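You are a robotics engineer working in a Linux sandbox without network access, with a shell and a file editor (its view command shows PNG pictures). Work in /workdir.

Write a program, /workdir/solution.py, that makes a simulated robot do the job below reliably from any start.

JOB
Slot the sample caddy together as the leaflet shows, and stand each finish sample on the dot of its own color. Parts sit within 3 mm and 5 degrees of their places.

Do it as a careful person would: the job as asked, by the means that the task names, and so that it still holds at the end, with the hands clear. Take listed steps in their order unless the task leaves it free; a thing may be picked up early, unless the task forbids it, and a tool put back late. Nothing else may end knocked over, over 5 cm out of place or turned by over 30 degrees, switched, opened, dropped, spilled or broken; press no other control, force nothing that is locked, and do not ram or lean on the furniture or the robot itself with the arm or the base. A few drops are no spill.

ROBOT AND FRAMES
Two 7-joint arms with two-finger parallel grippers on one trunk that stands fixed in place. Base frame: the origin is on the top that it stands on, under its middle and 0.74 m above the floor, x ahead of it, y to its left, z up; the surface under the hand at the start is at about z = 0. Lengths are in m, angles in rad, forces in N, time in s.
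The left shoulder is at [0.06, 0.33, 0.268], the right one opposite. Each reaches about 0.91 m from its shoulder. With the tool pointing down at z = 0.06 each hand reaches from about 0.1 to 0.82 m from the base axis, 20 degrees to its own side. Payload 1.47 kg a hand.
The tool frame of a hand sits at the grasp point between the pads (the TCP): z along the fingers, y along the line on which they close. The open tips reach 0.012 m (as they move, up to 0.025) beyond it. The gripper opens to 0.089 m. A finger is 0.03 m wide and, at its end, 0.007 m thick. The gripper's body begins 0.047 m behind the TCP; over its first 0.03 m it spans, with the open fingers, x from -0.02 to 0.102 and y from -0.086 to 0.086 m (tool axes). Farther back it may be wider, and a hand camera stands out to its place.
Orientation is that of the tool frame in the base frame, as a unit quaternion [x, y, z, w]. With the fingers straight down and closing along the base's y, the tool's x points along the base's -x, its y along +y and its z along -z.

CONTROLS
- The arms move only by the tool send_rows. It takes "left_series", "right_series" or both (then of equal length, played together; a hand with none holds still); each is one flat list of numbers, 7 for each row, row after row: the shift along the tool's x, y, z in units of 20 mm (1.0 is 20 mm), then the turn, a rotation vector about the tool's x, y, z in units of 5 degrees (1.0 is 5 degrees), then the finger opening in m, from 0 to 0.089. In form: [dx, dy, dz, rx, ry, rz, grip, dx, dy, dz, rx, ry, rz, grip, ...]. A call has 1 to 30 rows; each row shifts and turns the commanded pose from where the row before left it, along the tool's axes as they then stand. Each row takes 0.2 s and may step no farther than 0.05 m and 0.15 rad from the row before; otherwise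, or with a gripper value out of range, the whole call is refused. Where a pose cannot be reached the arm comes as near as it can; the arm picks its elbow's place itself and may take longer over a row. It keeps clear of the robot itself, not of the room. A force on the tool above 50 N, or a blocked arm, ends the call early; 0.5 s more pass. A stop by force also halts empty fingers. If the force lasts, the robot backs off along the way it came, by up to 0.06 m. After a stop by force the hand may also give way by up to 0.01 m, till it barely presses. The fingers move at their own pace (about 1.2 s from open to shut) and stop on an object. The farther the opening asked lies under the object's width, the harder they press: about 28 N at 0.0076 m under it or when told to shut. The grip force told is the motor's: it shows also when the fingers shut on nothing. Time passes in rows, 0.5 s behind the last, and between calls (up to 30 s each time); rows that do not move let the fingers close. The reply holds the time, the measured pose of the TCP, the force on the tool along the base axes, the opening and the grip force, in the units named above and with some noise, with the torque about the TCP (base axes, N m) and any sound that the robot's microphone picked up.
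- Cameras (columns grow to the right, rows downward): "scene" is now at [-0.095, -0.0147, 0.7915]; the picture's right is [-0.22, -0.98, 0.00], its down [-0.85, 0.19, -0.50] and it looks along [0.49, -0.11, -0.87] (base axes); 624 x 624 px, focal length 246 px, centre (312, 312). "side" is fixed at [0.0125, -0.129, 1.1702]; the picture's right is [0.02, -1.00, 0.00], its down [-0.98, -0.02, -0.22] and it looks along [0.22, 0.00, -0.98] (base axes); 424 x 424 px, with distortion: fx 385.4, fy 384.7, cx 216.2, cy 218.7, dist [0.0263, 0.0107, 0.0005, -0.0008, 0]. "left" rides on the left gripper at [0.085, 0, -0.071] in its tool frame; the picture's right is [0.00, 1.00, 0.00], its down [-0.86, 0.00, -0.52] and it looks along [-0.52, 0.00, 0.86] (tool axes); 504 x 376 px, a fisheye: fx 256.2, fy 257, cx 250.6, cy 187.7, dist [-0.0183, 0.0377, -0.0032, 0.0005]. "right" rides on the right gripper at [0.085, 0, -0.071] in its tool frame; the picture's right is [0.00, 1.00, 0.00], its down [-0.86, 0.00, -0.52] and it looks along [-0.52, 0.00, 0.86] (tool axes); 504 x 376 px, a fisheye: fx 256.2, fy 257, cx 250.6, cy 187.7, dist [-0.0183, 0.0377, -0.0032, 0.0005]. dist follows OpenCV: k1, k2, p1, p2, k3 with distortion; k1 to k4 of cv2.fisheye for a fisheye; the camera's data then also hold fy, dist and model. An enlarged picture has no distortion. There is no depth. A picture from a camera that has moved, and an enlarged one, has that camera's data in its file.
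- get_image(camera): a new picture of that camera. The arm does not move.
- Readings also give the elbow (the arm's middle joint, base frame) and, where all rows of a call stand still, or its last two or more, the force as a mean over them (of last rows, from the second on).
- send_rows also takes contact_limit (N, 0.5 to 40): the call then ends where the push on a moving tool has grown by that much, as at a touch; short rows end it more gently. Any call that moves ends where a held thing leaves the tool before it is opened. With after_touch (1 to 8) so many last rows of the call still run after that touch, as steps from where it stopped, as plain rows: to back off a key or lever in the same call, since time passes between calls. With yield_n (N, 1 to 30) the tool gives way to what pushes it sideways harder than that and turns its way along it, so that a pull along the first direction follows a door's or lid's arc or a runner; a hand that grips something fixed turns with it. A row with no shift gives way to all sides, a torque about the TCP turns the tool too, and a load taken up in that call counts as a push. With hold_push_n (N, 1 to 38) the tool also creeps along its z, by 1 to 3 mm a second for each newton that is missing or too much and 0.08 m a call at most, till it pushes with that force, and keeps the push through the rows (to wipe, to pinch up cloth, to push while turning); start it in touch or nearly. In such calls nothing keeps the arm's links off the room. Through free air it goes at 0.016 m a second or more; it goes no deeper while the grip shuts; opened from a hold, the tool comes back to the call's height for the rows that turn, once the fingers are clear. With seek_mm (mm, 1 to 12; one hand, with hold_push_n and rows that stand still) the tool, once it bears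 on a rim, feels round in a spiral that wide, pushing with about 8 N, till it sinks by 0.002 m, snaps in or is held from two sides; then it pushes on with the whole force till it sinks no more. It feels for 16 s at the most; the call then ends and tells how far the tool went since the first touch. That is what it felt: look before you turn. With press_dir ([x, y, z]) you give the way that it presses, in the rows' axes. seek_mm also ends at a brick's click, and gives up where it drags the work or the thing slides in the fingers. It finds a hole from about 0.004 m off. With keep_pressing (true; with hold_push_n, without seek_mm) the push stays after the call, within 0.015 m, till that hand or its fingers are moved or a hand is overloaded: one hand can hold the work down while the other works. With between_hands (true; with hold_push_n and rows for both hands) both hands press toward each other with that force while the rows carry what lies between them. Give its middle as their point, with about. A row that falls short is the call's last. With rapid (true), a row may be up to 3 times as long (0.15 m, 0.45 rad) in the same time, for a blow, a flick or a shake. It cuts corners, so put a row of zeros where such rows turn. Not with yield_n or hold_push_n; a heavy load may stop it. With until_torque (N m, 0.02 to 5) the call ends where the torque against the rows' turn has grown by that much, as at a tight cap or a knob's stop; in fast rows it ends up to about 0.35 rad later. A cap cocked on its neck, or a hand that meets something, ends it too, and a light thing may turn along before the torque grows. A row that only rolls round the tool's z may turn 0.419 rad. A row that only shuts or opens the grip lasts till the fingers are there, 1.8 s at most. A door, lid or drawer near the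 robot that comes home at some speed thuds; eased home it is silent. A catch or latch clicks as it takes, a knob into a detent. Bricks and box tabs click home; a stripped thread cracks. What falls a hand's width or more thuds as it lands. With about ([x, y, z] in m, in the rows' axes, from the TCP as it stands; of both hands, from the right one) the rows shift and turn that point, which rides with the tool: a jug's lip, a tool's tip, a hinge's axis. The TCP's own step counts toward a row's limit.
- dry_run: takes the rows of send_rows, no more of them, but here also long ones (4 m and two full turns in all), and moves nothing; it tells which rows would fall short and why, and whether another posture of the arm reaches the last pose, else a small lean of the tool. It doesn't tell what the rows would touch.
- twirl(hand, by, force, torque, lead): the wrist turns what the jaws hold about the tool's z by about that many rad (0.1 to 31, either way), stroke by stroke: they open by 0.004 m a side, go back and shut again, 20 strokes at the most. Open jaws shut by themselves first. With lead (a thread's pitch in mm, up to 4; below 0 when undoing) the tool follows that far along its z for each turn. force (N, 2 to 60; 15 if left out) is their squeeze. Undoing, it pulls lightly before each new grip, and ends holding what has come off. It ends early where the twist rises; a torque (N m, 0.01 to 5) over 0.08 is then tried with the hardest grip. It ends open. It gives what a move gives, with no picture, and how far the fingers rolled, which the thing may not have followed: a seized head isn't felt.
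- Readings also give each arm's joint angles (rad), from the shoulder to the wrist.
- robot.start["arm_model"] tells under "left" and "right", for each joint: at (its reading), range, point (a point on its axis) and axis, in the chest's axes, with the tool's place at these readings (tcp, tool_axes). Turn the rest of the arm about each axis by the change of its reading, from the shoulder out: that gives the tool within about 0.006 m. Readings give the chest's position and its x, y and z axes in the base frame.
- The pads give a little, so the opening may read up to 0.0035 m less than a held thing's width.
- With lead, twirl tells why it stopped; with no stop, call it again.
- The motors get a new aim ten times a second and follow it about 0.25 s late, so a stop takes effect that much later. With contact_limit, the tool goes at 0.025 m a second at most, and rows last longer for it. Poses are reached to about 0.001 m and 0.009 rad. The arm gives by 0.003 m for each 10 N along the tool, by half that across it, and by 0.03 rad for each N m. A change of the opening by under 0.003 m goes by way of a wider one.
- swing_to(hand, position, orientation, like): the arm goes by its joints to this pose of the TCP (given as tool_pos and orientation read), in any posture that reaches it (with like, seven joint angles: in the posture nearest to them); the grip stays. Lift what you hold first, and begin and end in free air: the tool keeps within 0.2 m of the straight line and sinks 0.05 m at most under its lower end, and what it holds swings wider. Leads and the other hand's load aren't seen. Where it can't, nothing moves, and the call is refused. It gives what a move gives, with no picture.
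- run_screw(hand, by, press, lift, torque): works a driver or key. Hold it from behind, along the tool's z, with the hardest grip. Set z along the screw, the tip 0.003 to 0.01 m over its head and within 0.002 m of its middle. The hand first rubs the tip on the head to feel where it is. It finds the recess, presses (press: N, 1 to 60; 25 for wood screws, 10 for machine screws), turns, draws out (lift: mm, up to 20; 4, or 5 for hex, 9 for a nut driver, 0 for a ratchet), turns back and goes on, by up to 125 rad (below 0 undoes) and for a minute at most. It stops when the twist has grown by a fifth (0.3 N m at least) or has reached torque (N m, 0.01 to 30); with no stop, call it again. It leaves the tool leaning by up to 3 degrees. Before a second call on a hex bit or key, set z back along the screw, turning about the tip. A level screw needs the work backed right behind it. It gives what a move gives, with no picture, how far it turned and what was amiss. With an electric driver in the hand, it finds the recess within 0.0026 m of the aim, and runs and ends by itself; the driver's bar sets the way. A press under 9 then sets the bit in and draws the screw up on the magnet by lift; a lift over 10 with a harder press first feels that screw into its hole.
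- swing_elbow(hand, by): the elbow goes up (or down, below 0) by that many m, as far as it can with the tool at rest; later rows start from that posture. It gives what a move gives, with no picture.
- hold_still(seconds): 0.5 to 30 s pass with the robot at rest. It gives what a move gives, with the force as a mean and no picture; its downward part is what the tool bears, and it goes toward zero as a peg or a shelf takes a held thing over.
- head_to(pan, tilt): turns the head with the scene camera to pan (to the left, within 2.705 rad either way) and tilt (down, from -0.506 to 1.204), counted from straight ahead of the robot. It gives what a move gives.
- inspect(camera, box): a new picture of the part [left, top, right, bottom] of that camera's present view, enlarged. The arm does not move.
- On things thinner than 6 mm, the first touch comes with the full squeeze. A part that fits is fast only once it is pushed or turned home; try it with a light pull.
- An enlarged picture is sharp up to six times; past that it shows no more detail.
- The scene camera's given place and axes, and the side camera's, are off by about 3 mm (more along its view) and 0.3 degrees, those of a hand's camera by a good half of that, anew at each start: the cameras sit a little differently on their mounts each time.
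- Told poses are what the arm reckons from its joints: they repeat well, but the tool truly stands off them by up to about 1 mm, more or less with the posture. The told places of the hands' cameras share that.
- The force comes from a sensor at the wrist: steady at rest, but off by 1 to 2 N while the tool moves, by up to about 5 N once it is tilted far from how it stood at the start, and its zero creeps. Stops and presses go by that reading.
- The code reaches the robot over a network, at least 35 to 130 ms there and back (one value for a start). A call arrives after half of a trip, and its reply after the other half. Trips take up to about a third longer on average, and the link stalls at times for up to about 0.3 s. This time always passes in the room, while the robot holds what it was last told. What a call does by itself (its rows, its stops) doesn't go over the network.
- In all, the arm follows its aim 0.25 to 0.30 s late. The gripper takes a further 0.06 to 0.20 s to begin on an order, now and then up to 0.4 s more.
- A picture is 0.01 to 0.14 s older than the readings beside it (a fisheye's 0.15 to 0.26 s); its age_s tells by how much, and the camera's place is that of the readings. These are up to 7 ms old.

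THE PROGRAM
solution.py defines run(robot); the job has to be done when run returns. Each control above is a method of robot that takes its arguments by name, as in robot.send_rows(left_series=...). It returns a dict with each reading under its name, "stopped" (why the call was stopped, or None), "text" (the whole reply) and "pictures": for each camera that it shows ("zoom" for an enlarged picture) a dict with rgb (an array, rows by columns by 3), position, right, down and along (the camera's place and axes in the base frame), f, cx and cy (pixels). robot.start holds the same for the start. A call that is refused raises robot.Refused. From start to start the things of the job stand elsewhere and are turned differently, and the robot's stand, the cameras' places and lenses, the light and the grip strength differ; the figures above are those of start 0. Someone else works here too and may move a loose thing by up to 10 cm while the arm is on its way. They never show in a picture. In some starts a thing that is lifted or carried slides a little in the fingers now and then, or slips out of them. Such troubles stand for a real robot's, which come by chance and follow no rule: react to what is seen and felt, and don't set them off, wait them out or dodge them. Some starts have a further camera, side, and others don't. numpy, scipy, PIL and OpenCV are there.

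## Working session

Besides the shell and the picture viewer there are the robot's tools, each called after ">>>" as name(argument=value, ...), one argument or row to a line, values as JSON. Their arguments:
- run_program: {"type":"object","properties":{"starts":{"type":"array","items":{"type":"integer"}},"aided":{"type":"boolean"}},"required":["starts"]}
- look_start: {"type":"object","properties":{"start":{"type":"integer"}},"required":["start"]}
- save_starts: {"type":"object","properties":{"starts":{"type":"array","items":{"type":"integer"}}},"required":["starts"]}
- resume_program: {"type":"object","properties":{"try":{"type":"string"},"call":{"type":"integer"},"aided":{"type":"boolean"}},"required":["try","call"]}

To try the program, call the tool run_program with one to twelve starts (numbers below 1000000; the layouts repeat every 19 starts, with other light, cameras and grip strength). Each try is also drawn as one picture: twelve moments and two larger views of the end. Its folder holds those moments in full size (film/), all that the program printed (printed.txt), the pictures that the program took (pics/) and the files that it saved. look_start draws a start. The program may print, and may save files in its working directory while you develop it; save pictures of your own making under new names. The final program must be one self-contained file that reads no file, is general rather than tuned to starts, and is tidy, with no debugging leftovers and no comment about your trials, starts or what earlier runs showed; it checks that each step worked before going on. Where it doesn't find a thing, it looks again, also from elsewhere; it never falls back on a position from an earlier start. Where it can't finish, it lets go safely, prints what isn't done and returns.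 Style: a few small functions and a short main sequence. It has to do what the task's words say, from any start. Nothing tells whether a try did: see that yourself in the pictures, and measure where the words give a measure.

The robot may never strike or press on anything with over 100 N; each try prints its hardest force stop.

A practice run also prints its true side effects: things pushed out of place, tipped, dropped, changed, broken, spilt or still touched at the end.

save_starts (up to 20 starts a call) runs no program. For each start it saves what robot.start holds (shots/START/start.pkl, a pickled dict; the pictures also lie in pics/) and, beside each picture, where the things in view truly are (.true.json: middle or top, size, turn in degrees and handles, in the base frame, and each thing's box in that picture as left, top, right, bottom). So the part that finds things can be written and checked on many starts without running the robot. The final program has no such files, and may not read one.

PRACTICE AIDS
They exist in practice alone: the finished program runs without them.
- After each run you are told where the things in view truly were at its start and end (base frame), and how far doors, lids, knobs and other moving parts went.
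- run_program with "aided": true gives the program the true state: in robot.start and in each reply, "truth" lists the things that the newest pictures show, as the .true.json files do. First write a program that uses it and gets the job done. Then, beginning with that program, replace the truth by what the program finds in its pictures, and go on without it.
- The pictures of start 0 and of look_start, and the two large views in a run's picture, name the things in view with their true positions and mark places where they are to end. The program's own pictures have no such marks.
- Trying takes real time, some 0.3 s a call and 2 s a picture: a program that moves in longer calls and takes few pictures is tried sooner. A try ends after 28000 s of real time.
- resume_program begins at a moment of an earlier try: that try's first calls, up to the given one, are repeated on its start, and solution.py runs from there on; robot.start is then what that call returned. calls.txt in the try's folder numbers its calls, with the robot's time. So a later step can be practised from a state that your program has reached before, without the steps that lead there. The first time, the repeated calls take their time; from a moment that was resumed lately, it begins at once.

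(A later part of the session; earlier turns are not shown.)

```bash
cd /workdir && wc -l src/*.py && cat src/p1_geometry.py src/p2_vision.py
```

```text
  275 src/p1_geometry.py
  180 src/p2_vision.py
  247 src/p3_arm.py
  111 src/p4_bench.py
  190 src/p5_cell.py
  238 src/p6_work.py
  117 src/p7_job.py
 1358 total
"""Slot the sample caddy together and stand each finish sample on the dot of its own color.

The scene camera finds the bench and the parts, a hand camera measures each part and its place
by fitting their edges, and a box model of the arms keeps every move clear of the room.
A pose is a 4 x 4 matrix in the robot's base frame; lengths are in m unless marked as mm.
"""
import copy
import itertools
from contextlib import suppress
from dataclasses import dataclass, field

import cv2
import numpy as np
from scipy import ndimage
from scipy.optimize import linear_sum_assignment
from scipy.sparse.csgraph import dijkstra
from scipy.spatial.transform import Rotation

MM = 0.001
DEG = np.pi / 180
RANDOM = np.random.default_rng(0)
inv, norm = np.linalg.inv, np.linalg.norm


class Failed(Exception):
    """A step did not work."""


# ---------------------------------------------------------------- poses

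def pose(x=0.0, y=0.0, z=0.0, rx=0.0, ry=0.0, rz=0.0):
    """A shift and a rotation vector as a pose; arrays give a stack of poses."""
    v = np.stack(np.broadcast_arrays(x, y, z, rx, ry, rz), -1).astype(float)
    T = np.tile(np.eye(4), v.shape[:-1] + (1, 1))
    T[..., :3, :3] = Rotation.from_rotvec(v[..., 3:].reshape(-1, 3)).as_matrix().reshape(v.shape[:-1] + (3, 3))
    T[..., :3, 3] = v[..., :3]
    return T


def vector(T):
    """The shift and rotation vector of a pose or a stack of poses."""
    turn = Rotation.from_matrix(T[..., :3, :3].reshape(-1, 3, 3)).as_rotvec()
    return np.concatenate([T[..., :3, 3], turn.reshape(T.shape[:-2] + (3,))], -1)


def grid(**ranges):
    """All poses whose named freedoms run from -limit to limit, each given as (limit, step)."""
    axes = [np.arange(-round(limit / step), round(limit / step) + 1) * step for limit, step in ranges.values()]
    return pose(**{name: values.ravel() for name, values in zip(ranges, np.meshgrid(*axes))})


def apply(T, points):
    return points @ np.swapaxes(T[..., :3, :3], -1, -2) + T[..., None, :3, 3]


def unit(v):
    return v / np.maximum(norm(v, axis=-1, keepdims=True), 1e-12)


def heading(T):
    return np.arctan2(T[1, 0], T[0, 0])


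def apart(A, B):
    return norm(A[..., :3, 3] - B[..., :3, 3], axis=-1)


# ---------------------------------------------------------------- boxes: what is in the way of an arm or of a view

@dataclass
class Boxes:
    """Rounded boxes: the poses of their middles, and rows of three half sizes and a radius."""
    T: np.ndarray
    size: np.ndarray

    def __getitem__(self, which):
        return Boxes(self.T[..., which, :, :], self.size[which])

    def __add__(self, other):
        return Boxes(np.concatenate([self.T, other.T], -3), np.vstack([self.size, other.size]))

    def at(self, T):
        return Boxes(T[..., None, :, :] @ self.T, self.size)

    def grown(self, by):
        return Boxes(self.T, self.size + [0, 0, 0, by])

    def lowest(self):
        return (self.T[..., 2, 3] - (abs(self.T[..., 2, :3]) * self.size[:, :3]).sum(-1) - self.size[:, 3]).min(-1)

    def hide(self, eye, points):
        """Which points lie in or behind one of the boxes, seen from the eye."""
        rays, middles = points - eye, self.T[:, :3, 3] - eye
        aside = (middles ** 2).sum(1) - np.maximum(unit(rays) @ middles.T, 0) ** 2
        i, j = np.nonzero(aside < (norm(self.size[:, :3], axis=1) + self.size[:, 3]) ** 2)
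        start, way = (np.einsum("nki,nk->ni", self.T[j, :3, :3], v) for v in (-middles[j], rays[i]))
        half = self.size[j, :3] + self.size[j, 3:]
        ends = (np.stack([-half, half]) - start) / (way + 1e-12)
        hit = (ends.min(0).max(1, initial=0) < ends.max(0).min(1, initial=1)) & (abs(start) > half).any(1)
        return np.bincount(i[hit], minlength=len(points)) > 0

    def gap(self, others, far=0.05):
        """For each of a stack of placings, at least how far these boxes are from the others."""
        local = apply(inv(others.T), self.T[:, None, :, :3, 3])
        rough = norm(np.maximum(abs(local) - others.size[:, None, :3], 0), axis=-1) - others.size[:, None, 3]
        row, j, i = np.nonzero(rough - norm(self.size[:, :3], axis=1) - self.size[:, 3] < far)
        other = np.broadcast_to(others.T, self.T.shape[:1] + others.T.shape[-3:])[row, j]
        between, a, b, gaps = inv(self.T[row, i]) @ other, self.size[i], others.size[j], []
        for T, own, foreign in ((between, a, b), (inv(between), b, a)):
            clear = abs(T[:, :3, 3]) - own[:, :3] - (abs(T[:, :3, :3]) * foreign[:, None, :3]).sum(-1)
            gaps.append(norm(np.maximum(clear, 0), axis=1) + np.minimum(clear.max(1), 0))
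        least = np.full(len(self.T), far)
        np.minimum.at(least, row, np.maximum(*gaps) - a[:, 3] - b[:, 3])
        return least


def boxes(*rows, radius=0.0):
    """Boxes from rows of x0, x1, y0, y1, z0, z1 in mm, the rounding included."""
    ends = np.reshape(rows, (-1, 3, 2)) * MM
    halves = np.maximum(np.ptp(ends, axis=2) / 2 - radius * MM, 0)
    return Boxes(pose(*ends.mean(2).T), np.c_[halves, np.full(len(ends), radius * MM)])


def beads(a, b, radius):
    """A row of balls from a to b (mm)."""
    middles = np.linspace(a, b, 1 + int(np.ceil(norm(np.subtract(a, b)) / radius)))
    return boxes(*np.repeat(middles, 2, 1) + np.tile([-radius, radius], 3), radius=radius)


def joined(several):
    return sum(several, boxes())


# ---------------------------------------------------------------- shapes of the parts

class Prism:
    """An outline (mm) in the x-y plane of `frame`, drawn out along z from `low` to `high`."""

    def __init__(self, outline, low, high, frame=np.eye(4)):
        self.outline, self.low, self.high, self.frame = np.array(outline) * MM, low * MM, high * MM, frame

    def at(self, T):
        return Prism(self.outline / MM, self.low / MM, self.high / MM, T @ self.frame)

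    def edges(self, step):
        """Rows of point, tangent and the normals of both faces."""
        sides = np.roll(self.outline, -1, 0) - self.outline
        normals = np.c_[unit(sides)[:, ::-1] * [1, -1], np.zeros(len(sides))]
        rows = []
        for i, (a, side) in enumerate(zip(self.outline, sides)):
            rows += line([*a, self.low], [*(a + side), self.low], normals[i], [0, 0, -1], step)
            rows += line([*a, self.high], [*(a + side), self.high], normals[i], [0, 0, 1], step)
            rows += line([*a, self.low], [*a, self.high], normals[i - 1], normals[i], step)
        return moved(np.array(rows), self.frame)

    def hides(self, T, eye, points):
        """Which points this solid, standing at T, hides from the eye."""
        into = inv(T @ self.frame)
        eye = apply(into, eye[None])[0]
        ray = apply(into, points) - eye
        ends = (np.array([self.low + 0.1 * MM, self.high - 0.1 * MM]) - eye[2]) / (ray[:, 2:] + 1e-12)
        enter = np.maximum(ends.min(1), 0)[:, None]
        leave = np.minimum(ends.max(1), 1 - 0.8 * MM / norm(ray, axis=1))[:, None]
        corner = self.outline - eye[:2]
        side = np.roll(corner, -1, 0) - corner
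        det = ray[:, :1] * side[:, 1] - ray[:, 1:2] * side[:, 0] + 1e-15
        along = (corner[:, 0] * side[:, 1] - corner[:, 1] * side[:, 0]) / det
        share = (corner[:, 0] * ray[:, 1:2] - corner[:, 1] * ray[:, :1]) / det
        crosses = (share >= 0) & (share < 1)
        through = (crosses & (along > enter) & (along < leave)).any(1)
        return (enter < leave)[:, 0] & (through | ((crosses & (along < enter)).sum(1) % 2 == 1))


def line(a, b, normal_a, normal_b, step):
    a, b = np.array(a), np.array(b)
    count = max(1, round(norm(b - a) / step))
    return [[a + (b - a) * (i + 0.5) / count, unit(b - a), normal_a, normal_b] for i in range(count)]


def moved(edges, T):
    out = edges @ np.swapaxes(T[..., None, :3, :3], -1, -2)
    out[..., 0, :] += T[..., None, :3, 3]
    return out


def rectangle(x0, x1, y0, y1):
    return [(x0, y0), (x1, y0), (x1, y1), (x0, y1)]


def circle(radius):
    return [(radius * np.cos(t), radius * np.sin(t)) for t in np.arange(0, 360, 10) * DEG]


def mirrored(half):
    return half + [(-x, z) for x, z in reversed(half)]


def notch(x, mouth, way):
    """A chamfered notch in the edge at the height `mouth`, cut upward (way 1) or downward (-1)."""
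    half = [(5.9, 0), (3.4, 2.5), (3.4, 25)]
    return [(x + way * side * dx, mouth + way * dz) for side, run in ((-1, half), (1, half[::-1])) for dx, dz in run]


@dataclass(eq=False)
class Shape:
    """A kind of thing: solids and marks for the cameras, boxes for the planner."""
    name: str
    solids: list
    boxes: Boxes
    step: float
    symmetry: int = 2
    marks: list = field(default_factory=list)

    def __post_init__(self):
        rows = [solid.edges(self.step) for solid in self.solids]
        for mark in self.marks:
            for a, b in zip(np.array(mark) * MM, np.roll(mark, -1, 0) * MM):
                rows.append(line([*a, 0], [*b, 0], [0, 0, 1], [0, 0, 1], self.step))
        self.edges = np.vstack(rows)
        self.top = self.edges[:, 0, 2].max()
        self.turns = pose(rz=np.arange(self.symmetry) * 2 * np.pi / self.symmetry)


def core(shape, scale):
    """Points about the shape's first box, at that share of its half sizes."""
    box = shape.boxes[0]
    return apply(box.T, np.array(list(itertools.product([-scale, 0, scale], repeat=3))) * box.size[:3])


UPRIGHT = pose(rx=np.pi / 2)
SLOTS_Y = (-96, -32, 32, 96)
SIDES_X = (55, -55)
DOTS = [(x, y) for x in (27.5, -27.5) for y in (64, 0, -64)]
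BASE_TOP = 20 * MM
COMB = notch(32, 0, 1) + notch(96, 0, 1) + [(110.5, 0), (113, 2.5), (113, 50)]
TABBED = [(16, 0), (16, -8), (18, -10), (38, -10), (40, -8), (40, 0), (72, 0), (72, 47.5), (69.5, 50)]

DIVIDER = Shape("short divider", [Prism(mirrored(TABBED + notch(55, 50, -1) + notch(0, 50, -1)[:3]), -3, 3, UPRIGHT)],
                boxes((-72, 72, -3, 3, -10, 50)), 1.5 * MM)
LONG_SIDE = Shape("long side", [Prism(mirrored(COMB), -3, 3, UPRIGHT)], boxes((-113, 113, -3, 3, 0, 50)), 1.5 * MM)
HANDLE = Shape("handle panel", [Prism(mirrored(COMB + [(78, 50), (58, 115), (51, 122), (40, 125)]), -3, 3, UPRIGHT)],
               boxes((-113, 113, -3, 3, 0, 50), (-53, 53, -3, 3, 50, 125))
               + joined(boxes((-25, 0, -3, 3, 0, 72)).at(pose(rz=turn) @ pose(0.078, 0, 0.05, ry=-17 * DEG)) for turn in (0, np.pi)),
               1.5 * MM)
CLIP = Shape("corner clip", [Prism(rectangle(-11.5, 11.5, -11.5, 11.5), 0, 22)],
             boxes((-11.5, 11.5, -11.5, 11.5, 0, 22)), MM, 4)
SAMPLE = Shape("finish sample", [Prism(circle(22.5), 0, 80)], boxes((-21, 21, -21, 21, 0, 80)), 3 * MM, 12)
BASE = Shape("base", [Prism(rectangle(-84, 84, -125, 125), -20, 0)], boxes((-84, 84, -125, 125, -20, 0)), 3 * MM,
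             marks=[rectangle(x - 12.5, x + 12.5, y - 3.4, y + 3.4) for x in (-28, 28) for y in SLOTS_Y])
BOARDS = (DIVIDER, LONG_SIDE, HANDLE)


@dataclass(eq=False)
class Thing:
    """A thing of some shape at the pose T."""
    shape: Shape
    T: np.ndarray
    color: np.ndarray = None

    @property
    def boxes(self):
        return self.shape.boxes.at(self.T)


def filled_rack(name, length, width, boards):
    """A rack with boards (shape, y, z in mm) standing in it, as one shape; its first box is the rack's own."""
    held = [Thing(shape, pose(0, y * MM, z * MM)) for shape, y, z in boards]
    solids = [Prism(rectangle(-length, length, -width, width), 0, 24)] + [board.shape.solids[0].at(board.T) for board in held]
    block = boxes((-length, length, -width, width, 0, 24))
    return Shape(name, solids, joined([block] + [board.boxes for board in held]), 3 * MM), held


RACKS = [filled_rack("divider rack", 60, 78, [(DIVIDER, y, 16) for y in (-60, -20, 20, 60)]),
         filled_rack("panel rack", 80, 63, [(LONG_SIDE, 45, 6), (LONG_SIDE, 0, 6), (HANDLE, -45, 6)])]


# ---------------------------------------------------------------- pictures

class Picture:
    """A picture with its camera's place and lens; `mount` corrects the told place."""

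    def __init__(self, data, mount=np.eye(4)):
        self.data = data
        axes = np.array([data[name] for name in ("right", "down", "along")]).T
        self.T = pose(*data["position"], *Rotation.from_matrix(axes).as_rotvec()) @ mount
        self.size = np.array(data["rgb"].shape[1::-1])
        self.mat, self.screens = np.zeros(3), boxes()
        self.fisheye = data.get("model") == "fisheye"
        self.rgb = cv2.GaussianBlur(np.asarray(data["rgb"], np.float32) + 25, (0, 0), 0.6)

    @property
    def eye(self):
        return self.T[:3, 3]

    def project(self, points):
        data = self.data
        v = (points - self.eye) @ self.T[:3, :3]
        if self.fisheye:
            radius = np.maximum(np.hypot(v[..., 0], v[..., 1]), 1e-9)
            angle = np.arctan2(radius, v[..., 2])
            scale = angle * np.polyval([*data["dist"][::-1], 1], angle ** 2) / radius
        else:
            scale = 1 / np.maximum(v[..., 2], 1e-6)
        return v[..., :2] * scale[..., None] * [data["f"], data.get("fy", data["f"])] + [data["cx"], data["cy"]]

    def shows(self, uv):
        inside = ((uv > 4) & (uv < self.size - 4)).all(-1)
        return inside & (norm(uv - self.size / 2, axis=-1) < 0.53 * self.size[0]) if self.fisheye else inside

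    def sees(self, points, screens):
        """Which points lie in the picture and are not hidden by the boxes `screens`."""
        seen = self.shows(self.project(points))
        seen[seen] = ~screens.hide(self.eye, points[seen])
        return seen

    def colors(self, uv):
        """The colors at the pixel positions uv."""
        flat = np.clip(uv.reshape(-1, 2) - 0.5, -10, 9000).astype(np.float32)
        rows = np.resize(flat, (len(flat) // 1000 + 1, 1000, 2))
        values = cv2.remap(self.rgb, rows, None, cv2.INTER_LINEAR, borderMode=cv2.BORDER_REPLICATE)
        return values.reshape(-1, 3)[:len(flat)].reshape(uv.shape[:-1] + (3,))

    def tones(self, uv):
        return np.log(self.colors(uv))


# ---------------------------------------------------------------- fitting a shape to the edges in pictures

def facing(picture, edges):
    """Which edges are turned to the camera, and which of them are marks or part of the outline."""
    view = unit(picture.eye - edges[..., 0, :])
    along, first, second = (np.einsum("...i,...i", edges[..., k, :], view) for k in (1, 2, 3))
    bend = np.einsum("...i,...i", edges[..., 2, :], edges[..., 3, :])
    front = (np.maximum(first, second) > 0) & (abs(along) < 0.985)
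    outline = front & ((first * second < 0) | (bend > 0.9999))
    return outline | (front & (bend < 0.9)), outline


def front_edges(picture, shape, T):
    """The edges of a shape at T that it does not itself hide from the camera."""
    edges = moved(shape.edges, T)
    keep, _ = facing(picture, edges)
    for solid in shape.solids:
        keep[keep] = ~solid.hides(T, picture.eye, edges[keep, 0])
    return shape.edges[keep]


def in_view(picture, screens, edges, T):
    return edges[picture.sees(apply(T, edges[:, 0]), screens)]


def edge_pixels(picture, edges, T):
    """Where the edges lie in the picture, their normals there, and the pixels per m."""
    points = apply(T, edges[:, 0])
    uv = picture.project(points)
    tangent = unit(picture.project(apply(T, edges[:, 0] + 0.1 * MM * edges[:, 1])) - uv)
    return uv, tangent[..., ::-1] * [1, -1], picture.data["f"] / norm(points - picture.eye, axis=-1)


def nearest_edges(picture, uv, normal, reach):
    """Along each normal, the offset (px) of the best color step within `reach` px, and its strength."""
    half = int(np.ceil(reach.max())) + 2
    steps = np.arange(-half, half + 1)
    across = uv[:, None] + normal[:, None] * steps[:, None]
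    profile = np.mean([picture.colors(across + k * normal[:, None, ::-1] * [1, -1]) for k in (-1, 0, 1)], 0)
    strength = norm(np.gradient(profile, axis=1) / profile.mean(1, keepdims=True), axis=-1)
    peaks = (strength >= np.roll(strength, 1, 1)) & (strength > np.roll(strength, -1, 1))
    peaks &= abs(steps) <= reach[:, None]
    best = np.argmax(peaks * np.sqrt(strength) * (1 - 0.6 * (steps / reach[:, None]) ** 2), 1).clip(1, 2 * half - 1)
    rows = np.arange(len(uv))
    before, at, after = (strength[rows, best + k] for k in (-1, 0, 1))
    return steps[best] + 0.5 * (before - after) / np.minimum(before - 2 * at + after, -1e-9), at * peaks[rows, best]


def doubt(x=0.0, y=0.0, z=0.0, rx=0.0, ry=0.0, rz=0.0):
    """Likely errors of a pose, given in mm and degrees."""
    return np.maximum([x * MM, y * MM, z * MM, rx * DEG, ry * DEG, rz * DEG], 1e-6)


@dataclass
class Fit:
    """A fitted pose. Of its outline, the part `shown` is in view, and of that, `share` was found."""
    T: np.ndarray
    share: float = 0.0
    shown: float = 0.0
    closeness: float = 0.0
    mount: np.ndarray = None

    @property
    def score(self):
        return self.share * min(1, self.shown / 0.5)


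def refine(views, shape, T, spread, reach, mount_spread=doubt()):
    """Fit the pose T to the edges in views (picture, screens), looking `reach` m to either side."""
    spread, change = np.r_[spread, mount_spread], np.zeros(12)
    for step, reach in enumerate(np.geomspace(reach, 0.3 * MM, 8)):
        nudged = change + np.vstack([np.zeros(12), 1e-5 * np.eye(12)])
        poses = [picture.T @ inv(picture.T @ pose(*nudged.T[6:])) @ T @ pose(*nudged.T[:6]) for picture, _ in views]
        if step % 4 == 0:
            front = [front_edges(picture, shape, at[0]) for (picture, _), at in zip(views, poses)]
            visible = [in_view(*view, edges, at[0]) for view, edges, at in zip(views, front, poses)]
        if sum(map(len, visible)) < 20:
            return Fit(T)
        rows = []
        for (picture, _), edges, at in zip(views, visible, poses):
            if len(edges):
                uv, normal, scale = edge_pixels(picture, edges, at[0])
                pixels = np.maximum(reach * scale, 2.0)
                miss, strength = nearest_edges(picture, uv, normal, pixels)
                slope = ((picture.project(apply(at[1:], edges[:, 0])) - uv) * normal).sum(-1).T / 1e-5
                rows.append(np.c_[slope, miss, np.clip(strength / 0.03 - 0.7, 0, 1) / (1 + (2.5 * miss / pixels) ** 2)])
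        slope, miss, weight = np.split(np.vstack(rows), [12, 13], 1)
        change += np.linalg.solve((slope * weight).T @ slope + np.diag(spread ** -2),
                                  (slope * weight).T @ miss[:, 0] - change / spread ** 2)
    outline, whole = (np.concatenate([facing(view[0], moved(edges, at[0]))[1] for view, edges, at in zip(views, some, poses)])
                      for some in (visible, front))
    share = np.sum(weight[outline] > 0.35) / (1 + outline.sum())
    return Fit(T @ pose(*change[:6]), share, outline.sum() / (1 + whole.sum()), weight.mean(), pose(*change[6:]))


def edge_scores(picture, edges, poses, blur):
    """For each pose, how well the edges that face the camera lie on color steps, from 0 to 1."""
    scores = []
    for stack in np.array_split(poses, 1 + len(poses) * len(edges) // 200000):
        uv, normal, scale = edge_pixels(picture, edges, stack)
        gap = normal * np.maximum(blur * scale, 1.2)[..., None]
        step = norm(picture.tones(uv + gap) - picture.tones(uv - gap), axis=-1)
        counted, _ = facing(picture, moved(edges, stack))
        scores.append((np.tanh(step / 0.25) * picture.shows(uv) * counted).sum(-1) / (1 + counted.sum(-1)))
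    return np.concatenate(scores)


def locate(views, shape, poses, blur, spread):
    """Score the poses, which lie close together, refine the best few, and return the best fit."""
    middle, scores, fits = poses[len(poses) // 2], np.zeros(len(poses)), []
    for picture, screens in views:
        edges = in_view(picture, screens, front_edges(picture, shape, middle), middle)
        if len(edges):
            scores += len(edges) * edge_scores(picture, edges[::1 + len(edges) // 150], poses, blur)
    corners = apply(poses, core(shape, 1))
    for _ in range(4):
        best = np.argmax(scores)
        fits.append(refine(views, shape, poses[best], spread, max(2 * blur, 2 * MM)))
        scores[abs(corners - corners[best]).max((1, 2)) < max(2.5 * blur, 3 * MM)] = -1
    return max(fits, key=lambda fit: fit.closeness)


def track(views, shape, T, poses, spread):
    """Fit a thing at T; unless that fits well, or about as well as any, find it among the poses."""
    fit = refine(views, shape, T, spread, 2 * MM)
    if fit.share > 0.88:
        return fit
    other = locate(views, shape, poses, 1.2 * MM, spread)
    return other if other.closeness > 1.1 * fit.closeness else fit
```

```bash
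cd /workdir && cat src/p3_arm.py src/p4_bench.py
```

```text
# ---------------------------------------------------------------- an arm: its model and its moves

# The right arm's links with all joints at zero, from the shoulder: link, from, to, radius (mm).
LINKS = [(0, (0, 0, -258), (0, 0, -258), 66), (0, (-68, 0, -228), (-68, 0, -228), 28),
         (0, (0, 0, -210), (0, 0, -110), 52),
         (1, (0, 0, -55), (0, 0, -55), 52), (1, (0, -5, 0), (0, 30, 0), 55),
         (2, (0, 90, 0), (0, 80, 80), 53), (2, (0, 40, 120), (0, 0, 160), 53),
         (3, (0, 0, 205), (52, 15, 293), 53), (3, (52, -30, 293), (52, -30, 293), 51),
         (4, (52, -80, 293), (-25, -80, 370), 51), (4, (-25, -40, 370), (-25, -40, 370), 51),
         (4, (-25, 0, 370), (-25, 0, 465), 49), (5, (-25, -20, 505), (-25, -60, 570), 42),
         (5, (-25, -55, 605), (-25, -50, 636), 42), (6, (-25, 0, 636), (-101, 0, 625), 47),
         (6, (-101, 0, 665), (-101, 0, 705), 44)]
BODY = (boxes((-26, 26, -52, 52, -85, -47), (-33, 33, -52, 52, -125, -85), radius=8)
        + boxes((-38, 38, -50, 50, -160, -115), radius=20) + boxes((-57, -30, -14, 14, -121, -82)))
CAMERA = boxes((74, 111, -14, 14, -99, -65), (55, 80, -7, 7, -114, -88), (30, 55, -7, 7, -130, -104))
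POST = (boxes((-50, 50, -50, 50, -30, 40), radius=30) + boxes((-35, 35, -30, 30, 0, 80), (-145, 78, -29, 29, 70, 112))
        + boxes((-27, 27, -18, 18, 0, 660)).at(pose(-0.017, 0, 0.1, ry=-13 * DEG))
        + boxes((-200, -125, -40, 40, 700, 860)))
WRAPS = np.arange(7) % 2 == 0


def tip_reach(opening):
    """How far the finger tips reach past the tool point."""
    return np.interp(opening, [0.024, 0.045, 0.060, 0.089], [0.025, 0.024, 0.022, 0.012])


def fingers(opening):
    pad, tip = opening / MM / 2, tip_reach(opening) / MM
    out, back = (np.interp(opening, [0.006, 0.024, 0.045, 0.060, 0.089], values)
                 for values in ([57, 65, 73, 79, 87], [-34, -38, -44, -50, -60]))
    middle = (pad + 16 + out) / 2
    rows = np.array([(-15.5, 15.5, pad, pad + 7, tip - 9, tip), (-15.5, 15.5, pad, pad + 13, tip - 42, tip - 9),
                     (-15, 15, pad, pad + 21, -55, tip - 42), (-9, 9, pad, middle, -70, tip - 46),
                     (-8, 8, middle, out, back - 38, (tip - 46 + back) / 2)])
    return boxes(*rows, *rows * [1, 1, -1, -1, 1, 1])


def shortest_path(postures, is_free):
    """The postures, by number, that lead from the first to the second along free joint lines."""
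    cost = (norm((postures[:, None] - postures) * [1, 1, 0.8, 0.8, 0.4, 0.5, 0.2], axis=-1) + 0.2) ** 1.1
    checked = set()
    for _ in range(500):
        total, towards = dijkstra(cost, indices=1, return_predecessors=True)
        if np.isinf(total[0]):
            break
        path = [0]
        while path[-1] != 1:
            path.append(towards[path[-1]])
        for i, j in set(zip(path, path[1:])) - checked:
            if not is_free(np.linspace(postures[i], postures[j], 2 + int(cost[i, j] / 0.05))):
                cost[i, j] = cost[j, i] = np.inf
                break
            checked.add((i, j))
        else:
            return path[1:]
    return []


class Arm:
    """One arm: its kinematics, its shape and its commanded pose."""

    def __init__(self, robot, hand):
        self.robot, self.hand = robot, hand
        self.reading, self.load, self.mount = robot.start, None, np.eye(4)
        model = robot.start["arm_model"][hand]
        chest = pose(*robot.start["chest position"])
        chest[:3, :3] = np.transpose(robot.start["chest axes"])
        self.limits = np.array(model["range"]).T
        self.set_axes(unit(np.array(model["axis"]) @ chest[:3, :3].T), apply(chest, np.array(model["point"])))
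        self.opening, self.aim = self.gap, pose(*self.tool[:3, 3])
        self.aim[:3, :3] = chest[:3, :3] @ Rotation.from_matrix(model["tool_axes"]).inv().as_matrix()
        self.lens = Picture(robot.start["pictures"][hand])
        self.camera = inv(self.aim) @ self.lens.T
        home = self.frames(-np.array(model["at"]))
        self.tool_home = home[7] @ self.aim
        self.set_axes(*self.joint_lines(home))
        side = np.array([1, -1 if hand == "left" else 1, 1])
        parts = [(link, beads(a * side, b * side, radius)) for link, a, b, radius in LINKS]
        self.balls = joined(part for _, part in parts).at(pose(*self.points[0]))
        self.link = np.concatenate([[link] * len(part.size) for link, part in parts])
        self.pool = self.random_postures(4000)
        self.pool_tools = self.tool_at(self.pool)

    # kinematics

    def set_axes(self, axes, points):
        self.axes, self.points, self.twists = axes, points, np.zeros((7, 4, 4))
        self.twists[:, :3, :3] = np.cross(np.eye(3), axes[:, None])
        self.twists[:, :3, 3] = np.cross(points, axes)

    def frames(self, q):
        """How each link has moved at the joint angles q."""
        angle = q[..., None, None]
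        turns = np.eye(4) + np.sin(angle) * self.twists + (1 - np.cos(angle)) * (self.twists @ self.twists)
        start = np.broadcast_to(np.eye(4), q.shape[:-1] + (4, 4))
        return np.stack(list(itertools.accumulate(np.moveaxis(turns, -3, 0), np.matmul, initial=start)), -3)

    def joint_lines(self, frames):
        axes, points = (np.einsum("...kij,kj->...ki", frames[..., :7, :3, :3], v) for v in (self.axes, self.points))
        return axes, points + frames[..., :7, :3, 3]

    def tool_at(self, q):
        return self.frames(q)[..., 7, :, :] @ self.tool_home

    def solve(self, targets, q, steps):
        """Step the postures q toward the tool poses by the least joint motion; also tell which arrived."""
        for _ in range(steps):
            frames = self.frames(q)
            tool, (axes, points) = frames[:, 7] @ self.tool_home, self.joint_lines(frames)
            jacobian = np.concatenate([np.cross(axes, tool[:, None, :3, 3] - points), axes], -1)
            error = np.c_[(targets - tool)[..., :3, 3], vector(targets @ inv(tool))[:, 3:]]
            change = (jacobian @ np.linalg.solve(jacobian.mT @ jacobian + 1e-4 * np.eye(6), error[..., None]))[..., 0]
            q = q + change / np.maximum(1, abs(change).max(1, keepdims=True) / 0.6)
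        return q, norm(error, axis=1) < 0.002

    def random_postures(self, count):
        """Postures with the elbow up and the tool about downward."""
        q = RANDOM.uniform([-2.6, -1.3, -1.3, 0.7, -0.6, -0.5, -3], [2.9, 1.1, 1.3, 2.9, 0.6, 0.5, 3], (count, 7))
        q[:, 5] += np.pi - q[:, 1] - q[:, 3]
        return q.clip(*self.limits)

    def hand_boxes(self, opening, load=None):
        """The gripper, and what it holds, in the tool's frame."""
        return BODY + CAMERA + fingers(opening) + (load.boxes if load else boxes())

    def arm_boxes(self, q):
        return Boxes(self.frames(q)[..., self.link, :, :] @ self.balls.T, self.balls.size)

    def boxes_at(self, q, loaded=True):
        return self.arm_boxes(q) + self.hand_boxes(self.gap, self.load if loaded else None).at(self.tool_at(q))

    def sight(self, q):
        """A stand-in for the picture that the hand camera would take in the posture q."""
        picture = copy.copy(self.lens)
        picture.T = self.tool_at(q) @ self.camera
        return picture

    def clearance(self, q, hand, obstacles):
        """For each posture, how far the arm is from the obstacles, and it and its hand from itself."""
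        balls = self.arm_boxes(q)
        far_end = balls[self.link > 4] + hand.at(self.tool_at(q))
        return np.minimum(balls[self.link > 1].gap(obstacles), far_end.gap(balls[self.link < 3]))

    # planning

    def postures_for(self, paths, hand, obstacles, seeds=10):
        """For each path of tool poses, the best posture to start it from, and its cost (inf for none)."""
        distance = apart(paths[:, :1], self.pool_tools) + RANDOM.uniform(0, 0.12, (len(paths), len(self.pool)))
        q = self.pool[np.argsort(distance, 1)[:, :seeds]]
        q[:, 0] = self.q
        targets = np.repeat(paths, seeds, 0)
        q, good = self.solve(targets[:, 0], q.reshape(-1, 7), 14)
        track = [np.where(WRAPS, (q + np.pi) % (2 * np.pi) - np.pi, q)]
        for step in range(1, paths.shape[1]):
            q, arrived = self.solve(targets[:, step], track[-1], 3)
            track.append(q)
            good &= arrived
        track = np.stack(track, 1)
        slack = np.minimum(track - self.limits[0], self.limits[1] - track).min((1, 2))
        motion = abs(np.diff(track, axis=1)).max(2, initial=0).sum(1)
        good &= (slack > 0.06) & (motion < 0.1 + 7 * apart(targets[:, 0], targets[:, -1]))
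        gap = np.zeros(len(track))
        if good.any():
            checked = track[good][:, np.unique(np.linspace(0, paths.shape[1] - 1, 3).astype(int))]
            gap[good] = self.clearance(checked.reshape(-1, 7), hand, obstacles).reshape(len(checked), -1).min(1)
        cost = (0.06 / np.maximum(gap, MM) + 0.2 / np.clip(slack, 0.01, 0.4) + 0.5 * motion
                + 0.3 * abs(track[:, 0, [2, 4]]).sum(1) + 0.1 * norm(track[:, 0] - self.q, axis=1))
        cost = np.where(good & (gap > 8 * MM), cost, np.inf).reshape(-1, seeds)
        return track[:, 0].reshape(-1, seeds, 7)[np.arange(len(paths)), cost.argmin(1)], cost.min(1)

    def room_left(self, q, obstacles, height):
        """For each posture, how far the arm and its hand are from the obstacles, and the hand above that height."""
        hand = self.hand_boxes(self.gap, self.load)
        placed = hand.at(self.tool_at(q))
        return np.min([self.clearance(q, hand, obstacles), placed.gap(obstacles), placed.lowest() - height], 0)

    def route(self, goal, obstacles, height):
        """Postures that lead to the goal along straight joint lines, clear of the obstacles and above that height."""
        def gaps(q):
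            return self.room_left(q, obstacles, height)

        ends = np.array([self.q, goal])
        need = min(0.03, gaps(ends).min() - 2 * MM)
        for spread in (0.8, 1.2, 0.5):
            near = ends[0] + RANDOM.choice([0, 0, 0.25, 0.5, 0.75, 1, 1], (400, 1)) * (ends[1] - ends[0])
            near += RANDOM.normal(size=(400, 7)) * RANDOM.uniform(0.1, spread, (400, 1))
            nodes = np.vstack([near, self.random_postures(100)]).clip(*self.limits + [[0.1], [-0.1]])
            nodes = np.vstack([ends, nodes[gaps(nodes) > max(need, 0.02)]])
            if path := shortest_path(nodes, lambda q: gaps(q).min() >= need):
                return nodes[path]
        raise Failed(f"the {self.hand} arm finds no free way")

    # readings and moves

    @property
    def q(self):
        return np.array(self.reading[f"{self.hand}_joint angles"])

    @property
    def gap(self):
        return self.reading[f"{self.hand}_finger_gap"]

    @property
    def tool(self):
        turn = Rotation.from_quat(self.reading[f"{self.hand}_orientation"]).as_rotvec()
        return pose(*self.reading[f"{self.hand}_tool_pos"], *turn)

    def call(self, control, **arguments):
        try:
            self.reading = getattr(self.robot, control)(**arguments)
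        except self.robot.Refused as refusal:
            raise Failed(f"{control} was refused: {refusal}") from None
        return self.reading

    def swing(self, q):
        """Go to the posture q along the straight joint line, in legs that keep the tool's way flat."""
        way = self.tool_at(np.linspace(self.q, q, 11))
        bulge = way[:, :3, 3] - np.linspace(way[0, :3, 3], way[-1, :3, 3], 11)
        if norm(bulge, axis=1).max() > 0.15 or way[:, 2, 3].min() < way[[0, -1], 2, 3].min() - 0.03:
            self.swing((self.q + q) / 2)
            return self.swing(q)
        for _ in range(2):
            self.call("swing_to", hand=self.hand, position=way[-1, :3, 3].tolist(), like=q.tolist(),
                      orientation=Rotation.from_matrix(way[-1, :3, :3]).as_quat().tolist())
            self.aim = way[-1]
            if self.reading["stopped"] or apart(self.aim, self.tool) > 5 * MM:
                self.aim = self.tool
                raise Failed(f"the {self.hand} arm did not arrive: {self.reading['stopped']}")
            if apart(self.arm_boxes(q).T, self.arm_boxes(self.q).T).max() < 0.01:
                return

    def move(self, *targets, opening=None, step=0.03, **options):
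        """Go through the tool poses in straight lines. Returns why the move was stopped, if it was."""
        self.opening = self.opening if opening is None else opening
        rows = []
        for target in targets or [self.aim]:
            change = vector(inv(self.aim) @ target)
            count = int(np.clip(np.ceil(max(norm(change[:3]) / step, norm(change[3:]) / 0.13)), 1, 30 // max(1, len(targets))))
            way = self.aim @ pose(*np.outer(change, np.linspace(0, 1, count + 1)))
            rows += [[*row, self.opening] for row in vector(inv(way[:-1]) @ way[1:]) / np.repeat([0.02, 5 * DEG], 3)]
            self.aim = target
        self.call("send_rows", **{f"{self.hand}_series": np.ravel(rows).tolist()}, **options)
        if self.reading["stopped"] or apart(self.aim, self.tool) > 3 * MM:
            self.aim = self.tool
        return self.reading["stopped"]


# ---------------------------------------------------------------- finding the bench, the base and the parts

LEAFLET_LEAN = 30 * DEG


def lattice(x0, x1, y0, y1, step, z=0.0):
    return np.stack(np.broadcast_arrays(np.arange(x0, x1, step)[:, None], np.arange(y0, y1, step), z), -1)


def commonest_tone(picture, points, screens):
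    """The color that most of the points in view have."""
    points = points.reshape(-1, 3)
    tones = picture.tones(picture.project(points[picture.sees(points, screens)]))
    tones = tones[::1 + len(tones) // 300]
    hues = tones - tones.mean(1, keepdims=True)
    alike = norm(hues[:, None] - hues, axis=-1) < 0.05
    return np.median(tones[alike[np.argmax(alike.sum(1))]], 0) if len(tones) else np.zeros(3)


def tint(picture, points):
    """The colors at the points, taken against the mat's: free of the camera's cast and exposure."""
    return picture.tones(picture.project(points)) - picture.mat


def off_mat(picture, points):
    change = tint(picture, points)
    light = change.mean(-1)
    return (norm(change - light[..., None], axis=-1) > 0.085) | (light < -0.7) | (light > 0.5)


def find_bench(picture, screens):
    """The mat's pose, points all over it, and boxes for the walls around it and for the leaflet on it."""
    cells = lattice(-0.4, 1.2, -1.2, 1.2, 0.004)
    mat = picture.sees(cells.reshape(-1, 3), POST).reshape(cells.shape[:2]) & ~off_mat(picture, cells)
    pieces, _ = ndimage.label(ndimage.binary_opening(mat, np.ones((11, 11))))
    points = cells[(pieces > 0) & (np.bincount(pieces.ravel())[pieces] > 800)]
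    if len(points) < 10000:
        raise Failed("the bench is not in view")
    middle, size, angle = cv2.minAreaRect(points[:, :2].astype(np.float32))
    T, (x, y) = pose(*middle, rz=((angle + 45) % 90 - 45) * DEG), np.sort(size) / 2
    cells = lattice(-x, x, -y, y, 0.004)
    points = apply(T, cells.reshape(-1, 3))
    covered = (off_mat(picture, points) & picture.sees(points, screens)).reshape(cells.shape[:2])
    pieces, _ = ndimage.label(ndimage.binary_opening(covered, np.ones((25, 25))))
    walls = boxes(*np.array([(x + 0.005, 2, -2, 2, 0, 2), (-2, 2, y + 0.005, 2, 0, 2), (-2, 2, -2, -y - 0.005, 0, 0.25)]) / MM)
    for piece in set(pieces[-5]) - {0}:
        foot = int(np.median(np.argmax(pieces == piece, 0)[pieces[-5] == piece]))
        edge = cells[foot + 5, pieces[foot + 5] == piece, 1] / MM
        walls += boxes((-8, 300, edge.min() - 5, edge.max() + 5, -50, 315)).at(pose(cells[foot, 0, 0], ry=LEAFLET_LEAN))
    return T, points.reshape(cells.shape), walls.at(T)


def find_base(picture, screens, bench, ground):
    """The light, warm board of the base's size, fitted to its outline, slots and dots."""
    cells = ground + [0, 0, BASE_TOP]
    color = tint(picture, cells)
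    wood = ((color[..., 0] - color[..., 2] > 0.55) & (color.mean(-1) > 0)).astype(np.float32)
    patch, turns, scores = lattice(-0.18, 0.181, -0.18, 0.181, 0.004), np.arange(-90, 90, 3) * DEG, []
    for turn in turns:
        beyond = (abs(apply(pose(rz=-turn), patch)[..., :2]) - BASE.boxes.size[0, :2]).max(-1)
        scores.append(cv2.filter2D(wood, -1, np.where(beyond < 0, 1.0, -1.0 * (beyond < 0.02))))
    turn, row, column = np.unravel_index(np.argmax(scores), np.shape(scores))
    poses = (pose(*cells[row, column], rz=heading(bench) + turns[turn])
             @ grid(x=(0.008, 0.002), y=(0.008, 0.002), rz=(3 * DEG, DEG)))
    return locate([(picture, screens)], BASE, poses, 3 * MM, doubt(5, 5, 0, 0, 0, 2))


def disc_color(picture, screens, T):
    """The color of a level disc at T, a dot or the top of a sample; NaN unless all of it is in view."""
    points = apply(T, lattice(-0.01, 0.011, -0.01, 0.011, 0.004).reshape(-1, 3))
    return np.median(tint(picture, points), 0) if picture.sees(points, screens).all() else np.full(3, np.nan)


def is_gone(picture, screens, thing):
    """Whether the picture shows mat where the thing should be."""
    points = apply(thing.T, core(thing.shape, 0.5))
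    return np.mean(picture.sees(points, screens) & ~off_mat(picture, points)) > 0.7


def stands_out(picture, screens, shape, T):
    """Whether there is mostly mat around a thing at T, as far as known things do not hide it."""
    edges = moved(shape.edges, T)
    middle = apply(T, core(shape, 0))[0]
    outline = edges[facing(picture, edges)[1], 0]
    ring = outline + unit(outline - middle) * 0.012
    ring = ring[picture.sees(on_bench(picture, ring), screens)]
    return np.sum(~off_mat(picture, ring)) >= 0.45 * len(ring)


def on_bench(picture, points):
    """Where the rays to the points meet the bench."""
    return picture.eye + (points - picture.eye) * picture.eye[2] / (picture.eye[2] - points[:, 2:])


def search(picture, screens, shape, rests, ground):
    """A few fits of the shape, in one of the attitudes `rests`, to what is neither mat nor known."""
    inner = core(shape, 0.6)
    middle = apply(rests[0], inner).mean(0)
    spots = ground.reshape(-1, 3) + middle
    spots = spots[picture.shows(picture.project(spots)) & off_mat(picture, spots)]
    spots = spots[picture.sees(on_bench(picture, spots), screens) & picture.sees(spots, screens)]
    poses, fits = (pose(*(spots - middle).T)[:, None] @ rests).reshape(-1, 4, 4), []
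    poses = poses[off_mat(picture, apply(poses, inner)).mean(1) > 0.85]
    if len(poses):
        scores = edge_scores(picture, shape.edges[::1 + len(shape.edges) // 400], poses, 2.5 * MM)
        while len(fits) < 4 and scores.max() > 0:
            T = poses[np.argmax(scores)]
            scores[apart(poses, T) < 0.012] = -1
            fits.append(refine([(picture, screens)], shape, T, doubt(4, 4, 0, 0, 0, 8 if shape is CLIP else 1), 4 * MM))
    return sorted(fits, key=lambda fit: -fit.score)
```

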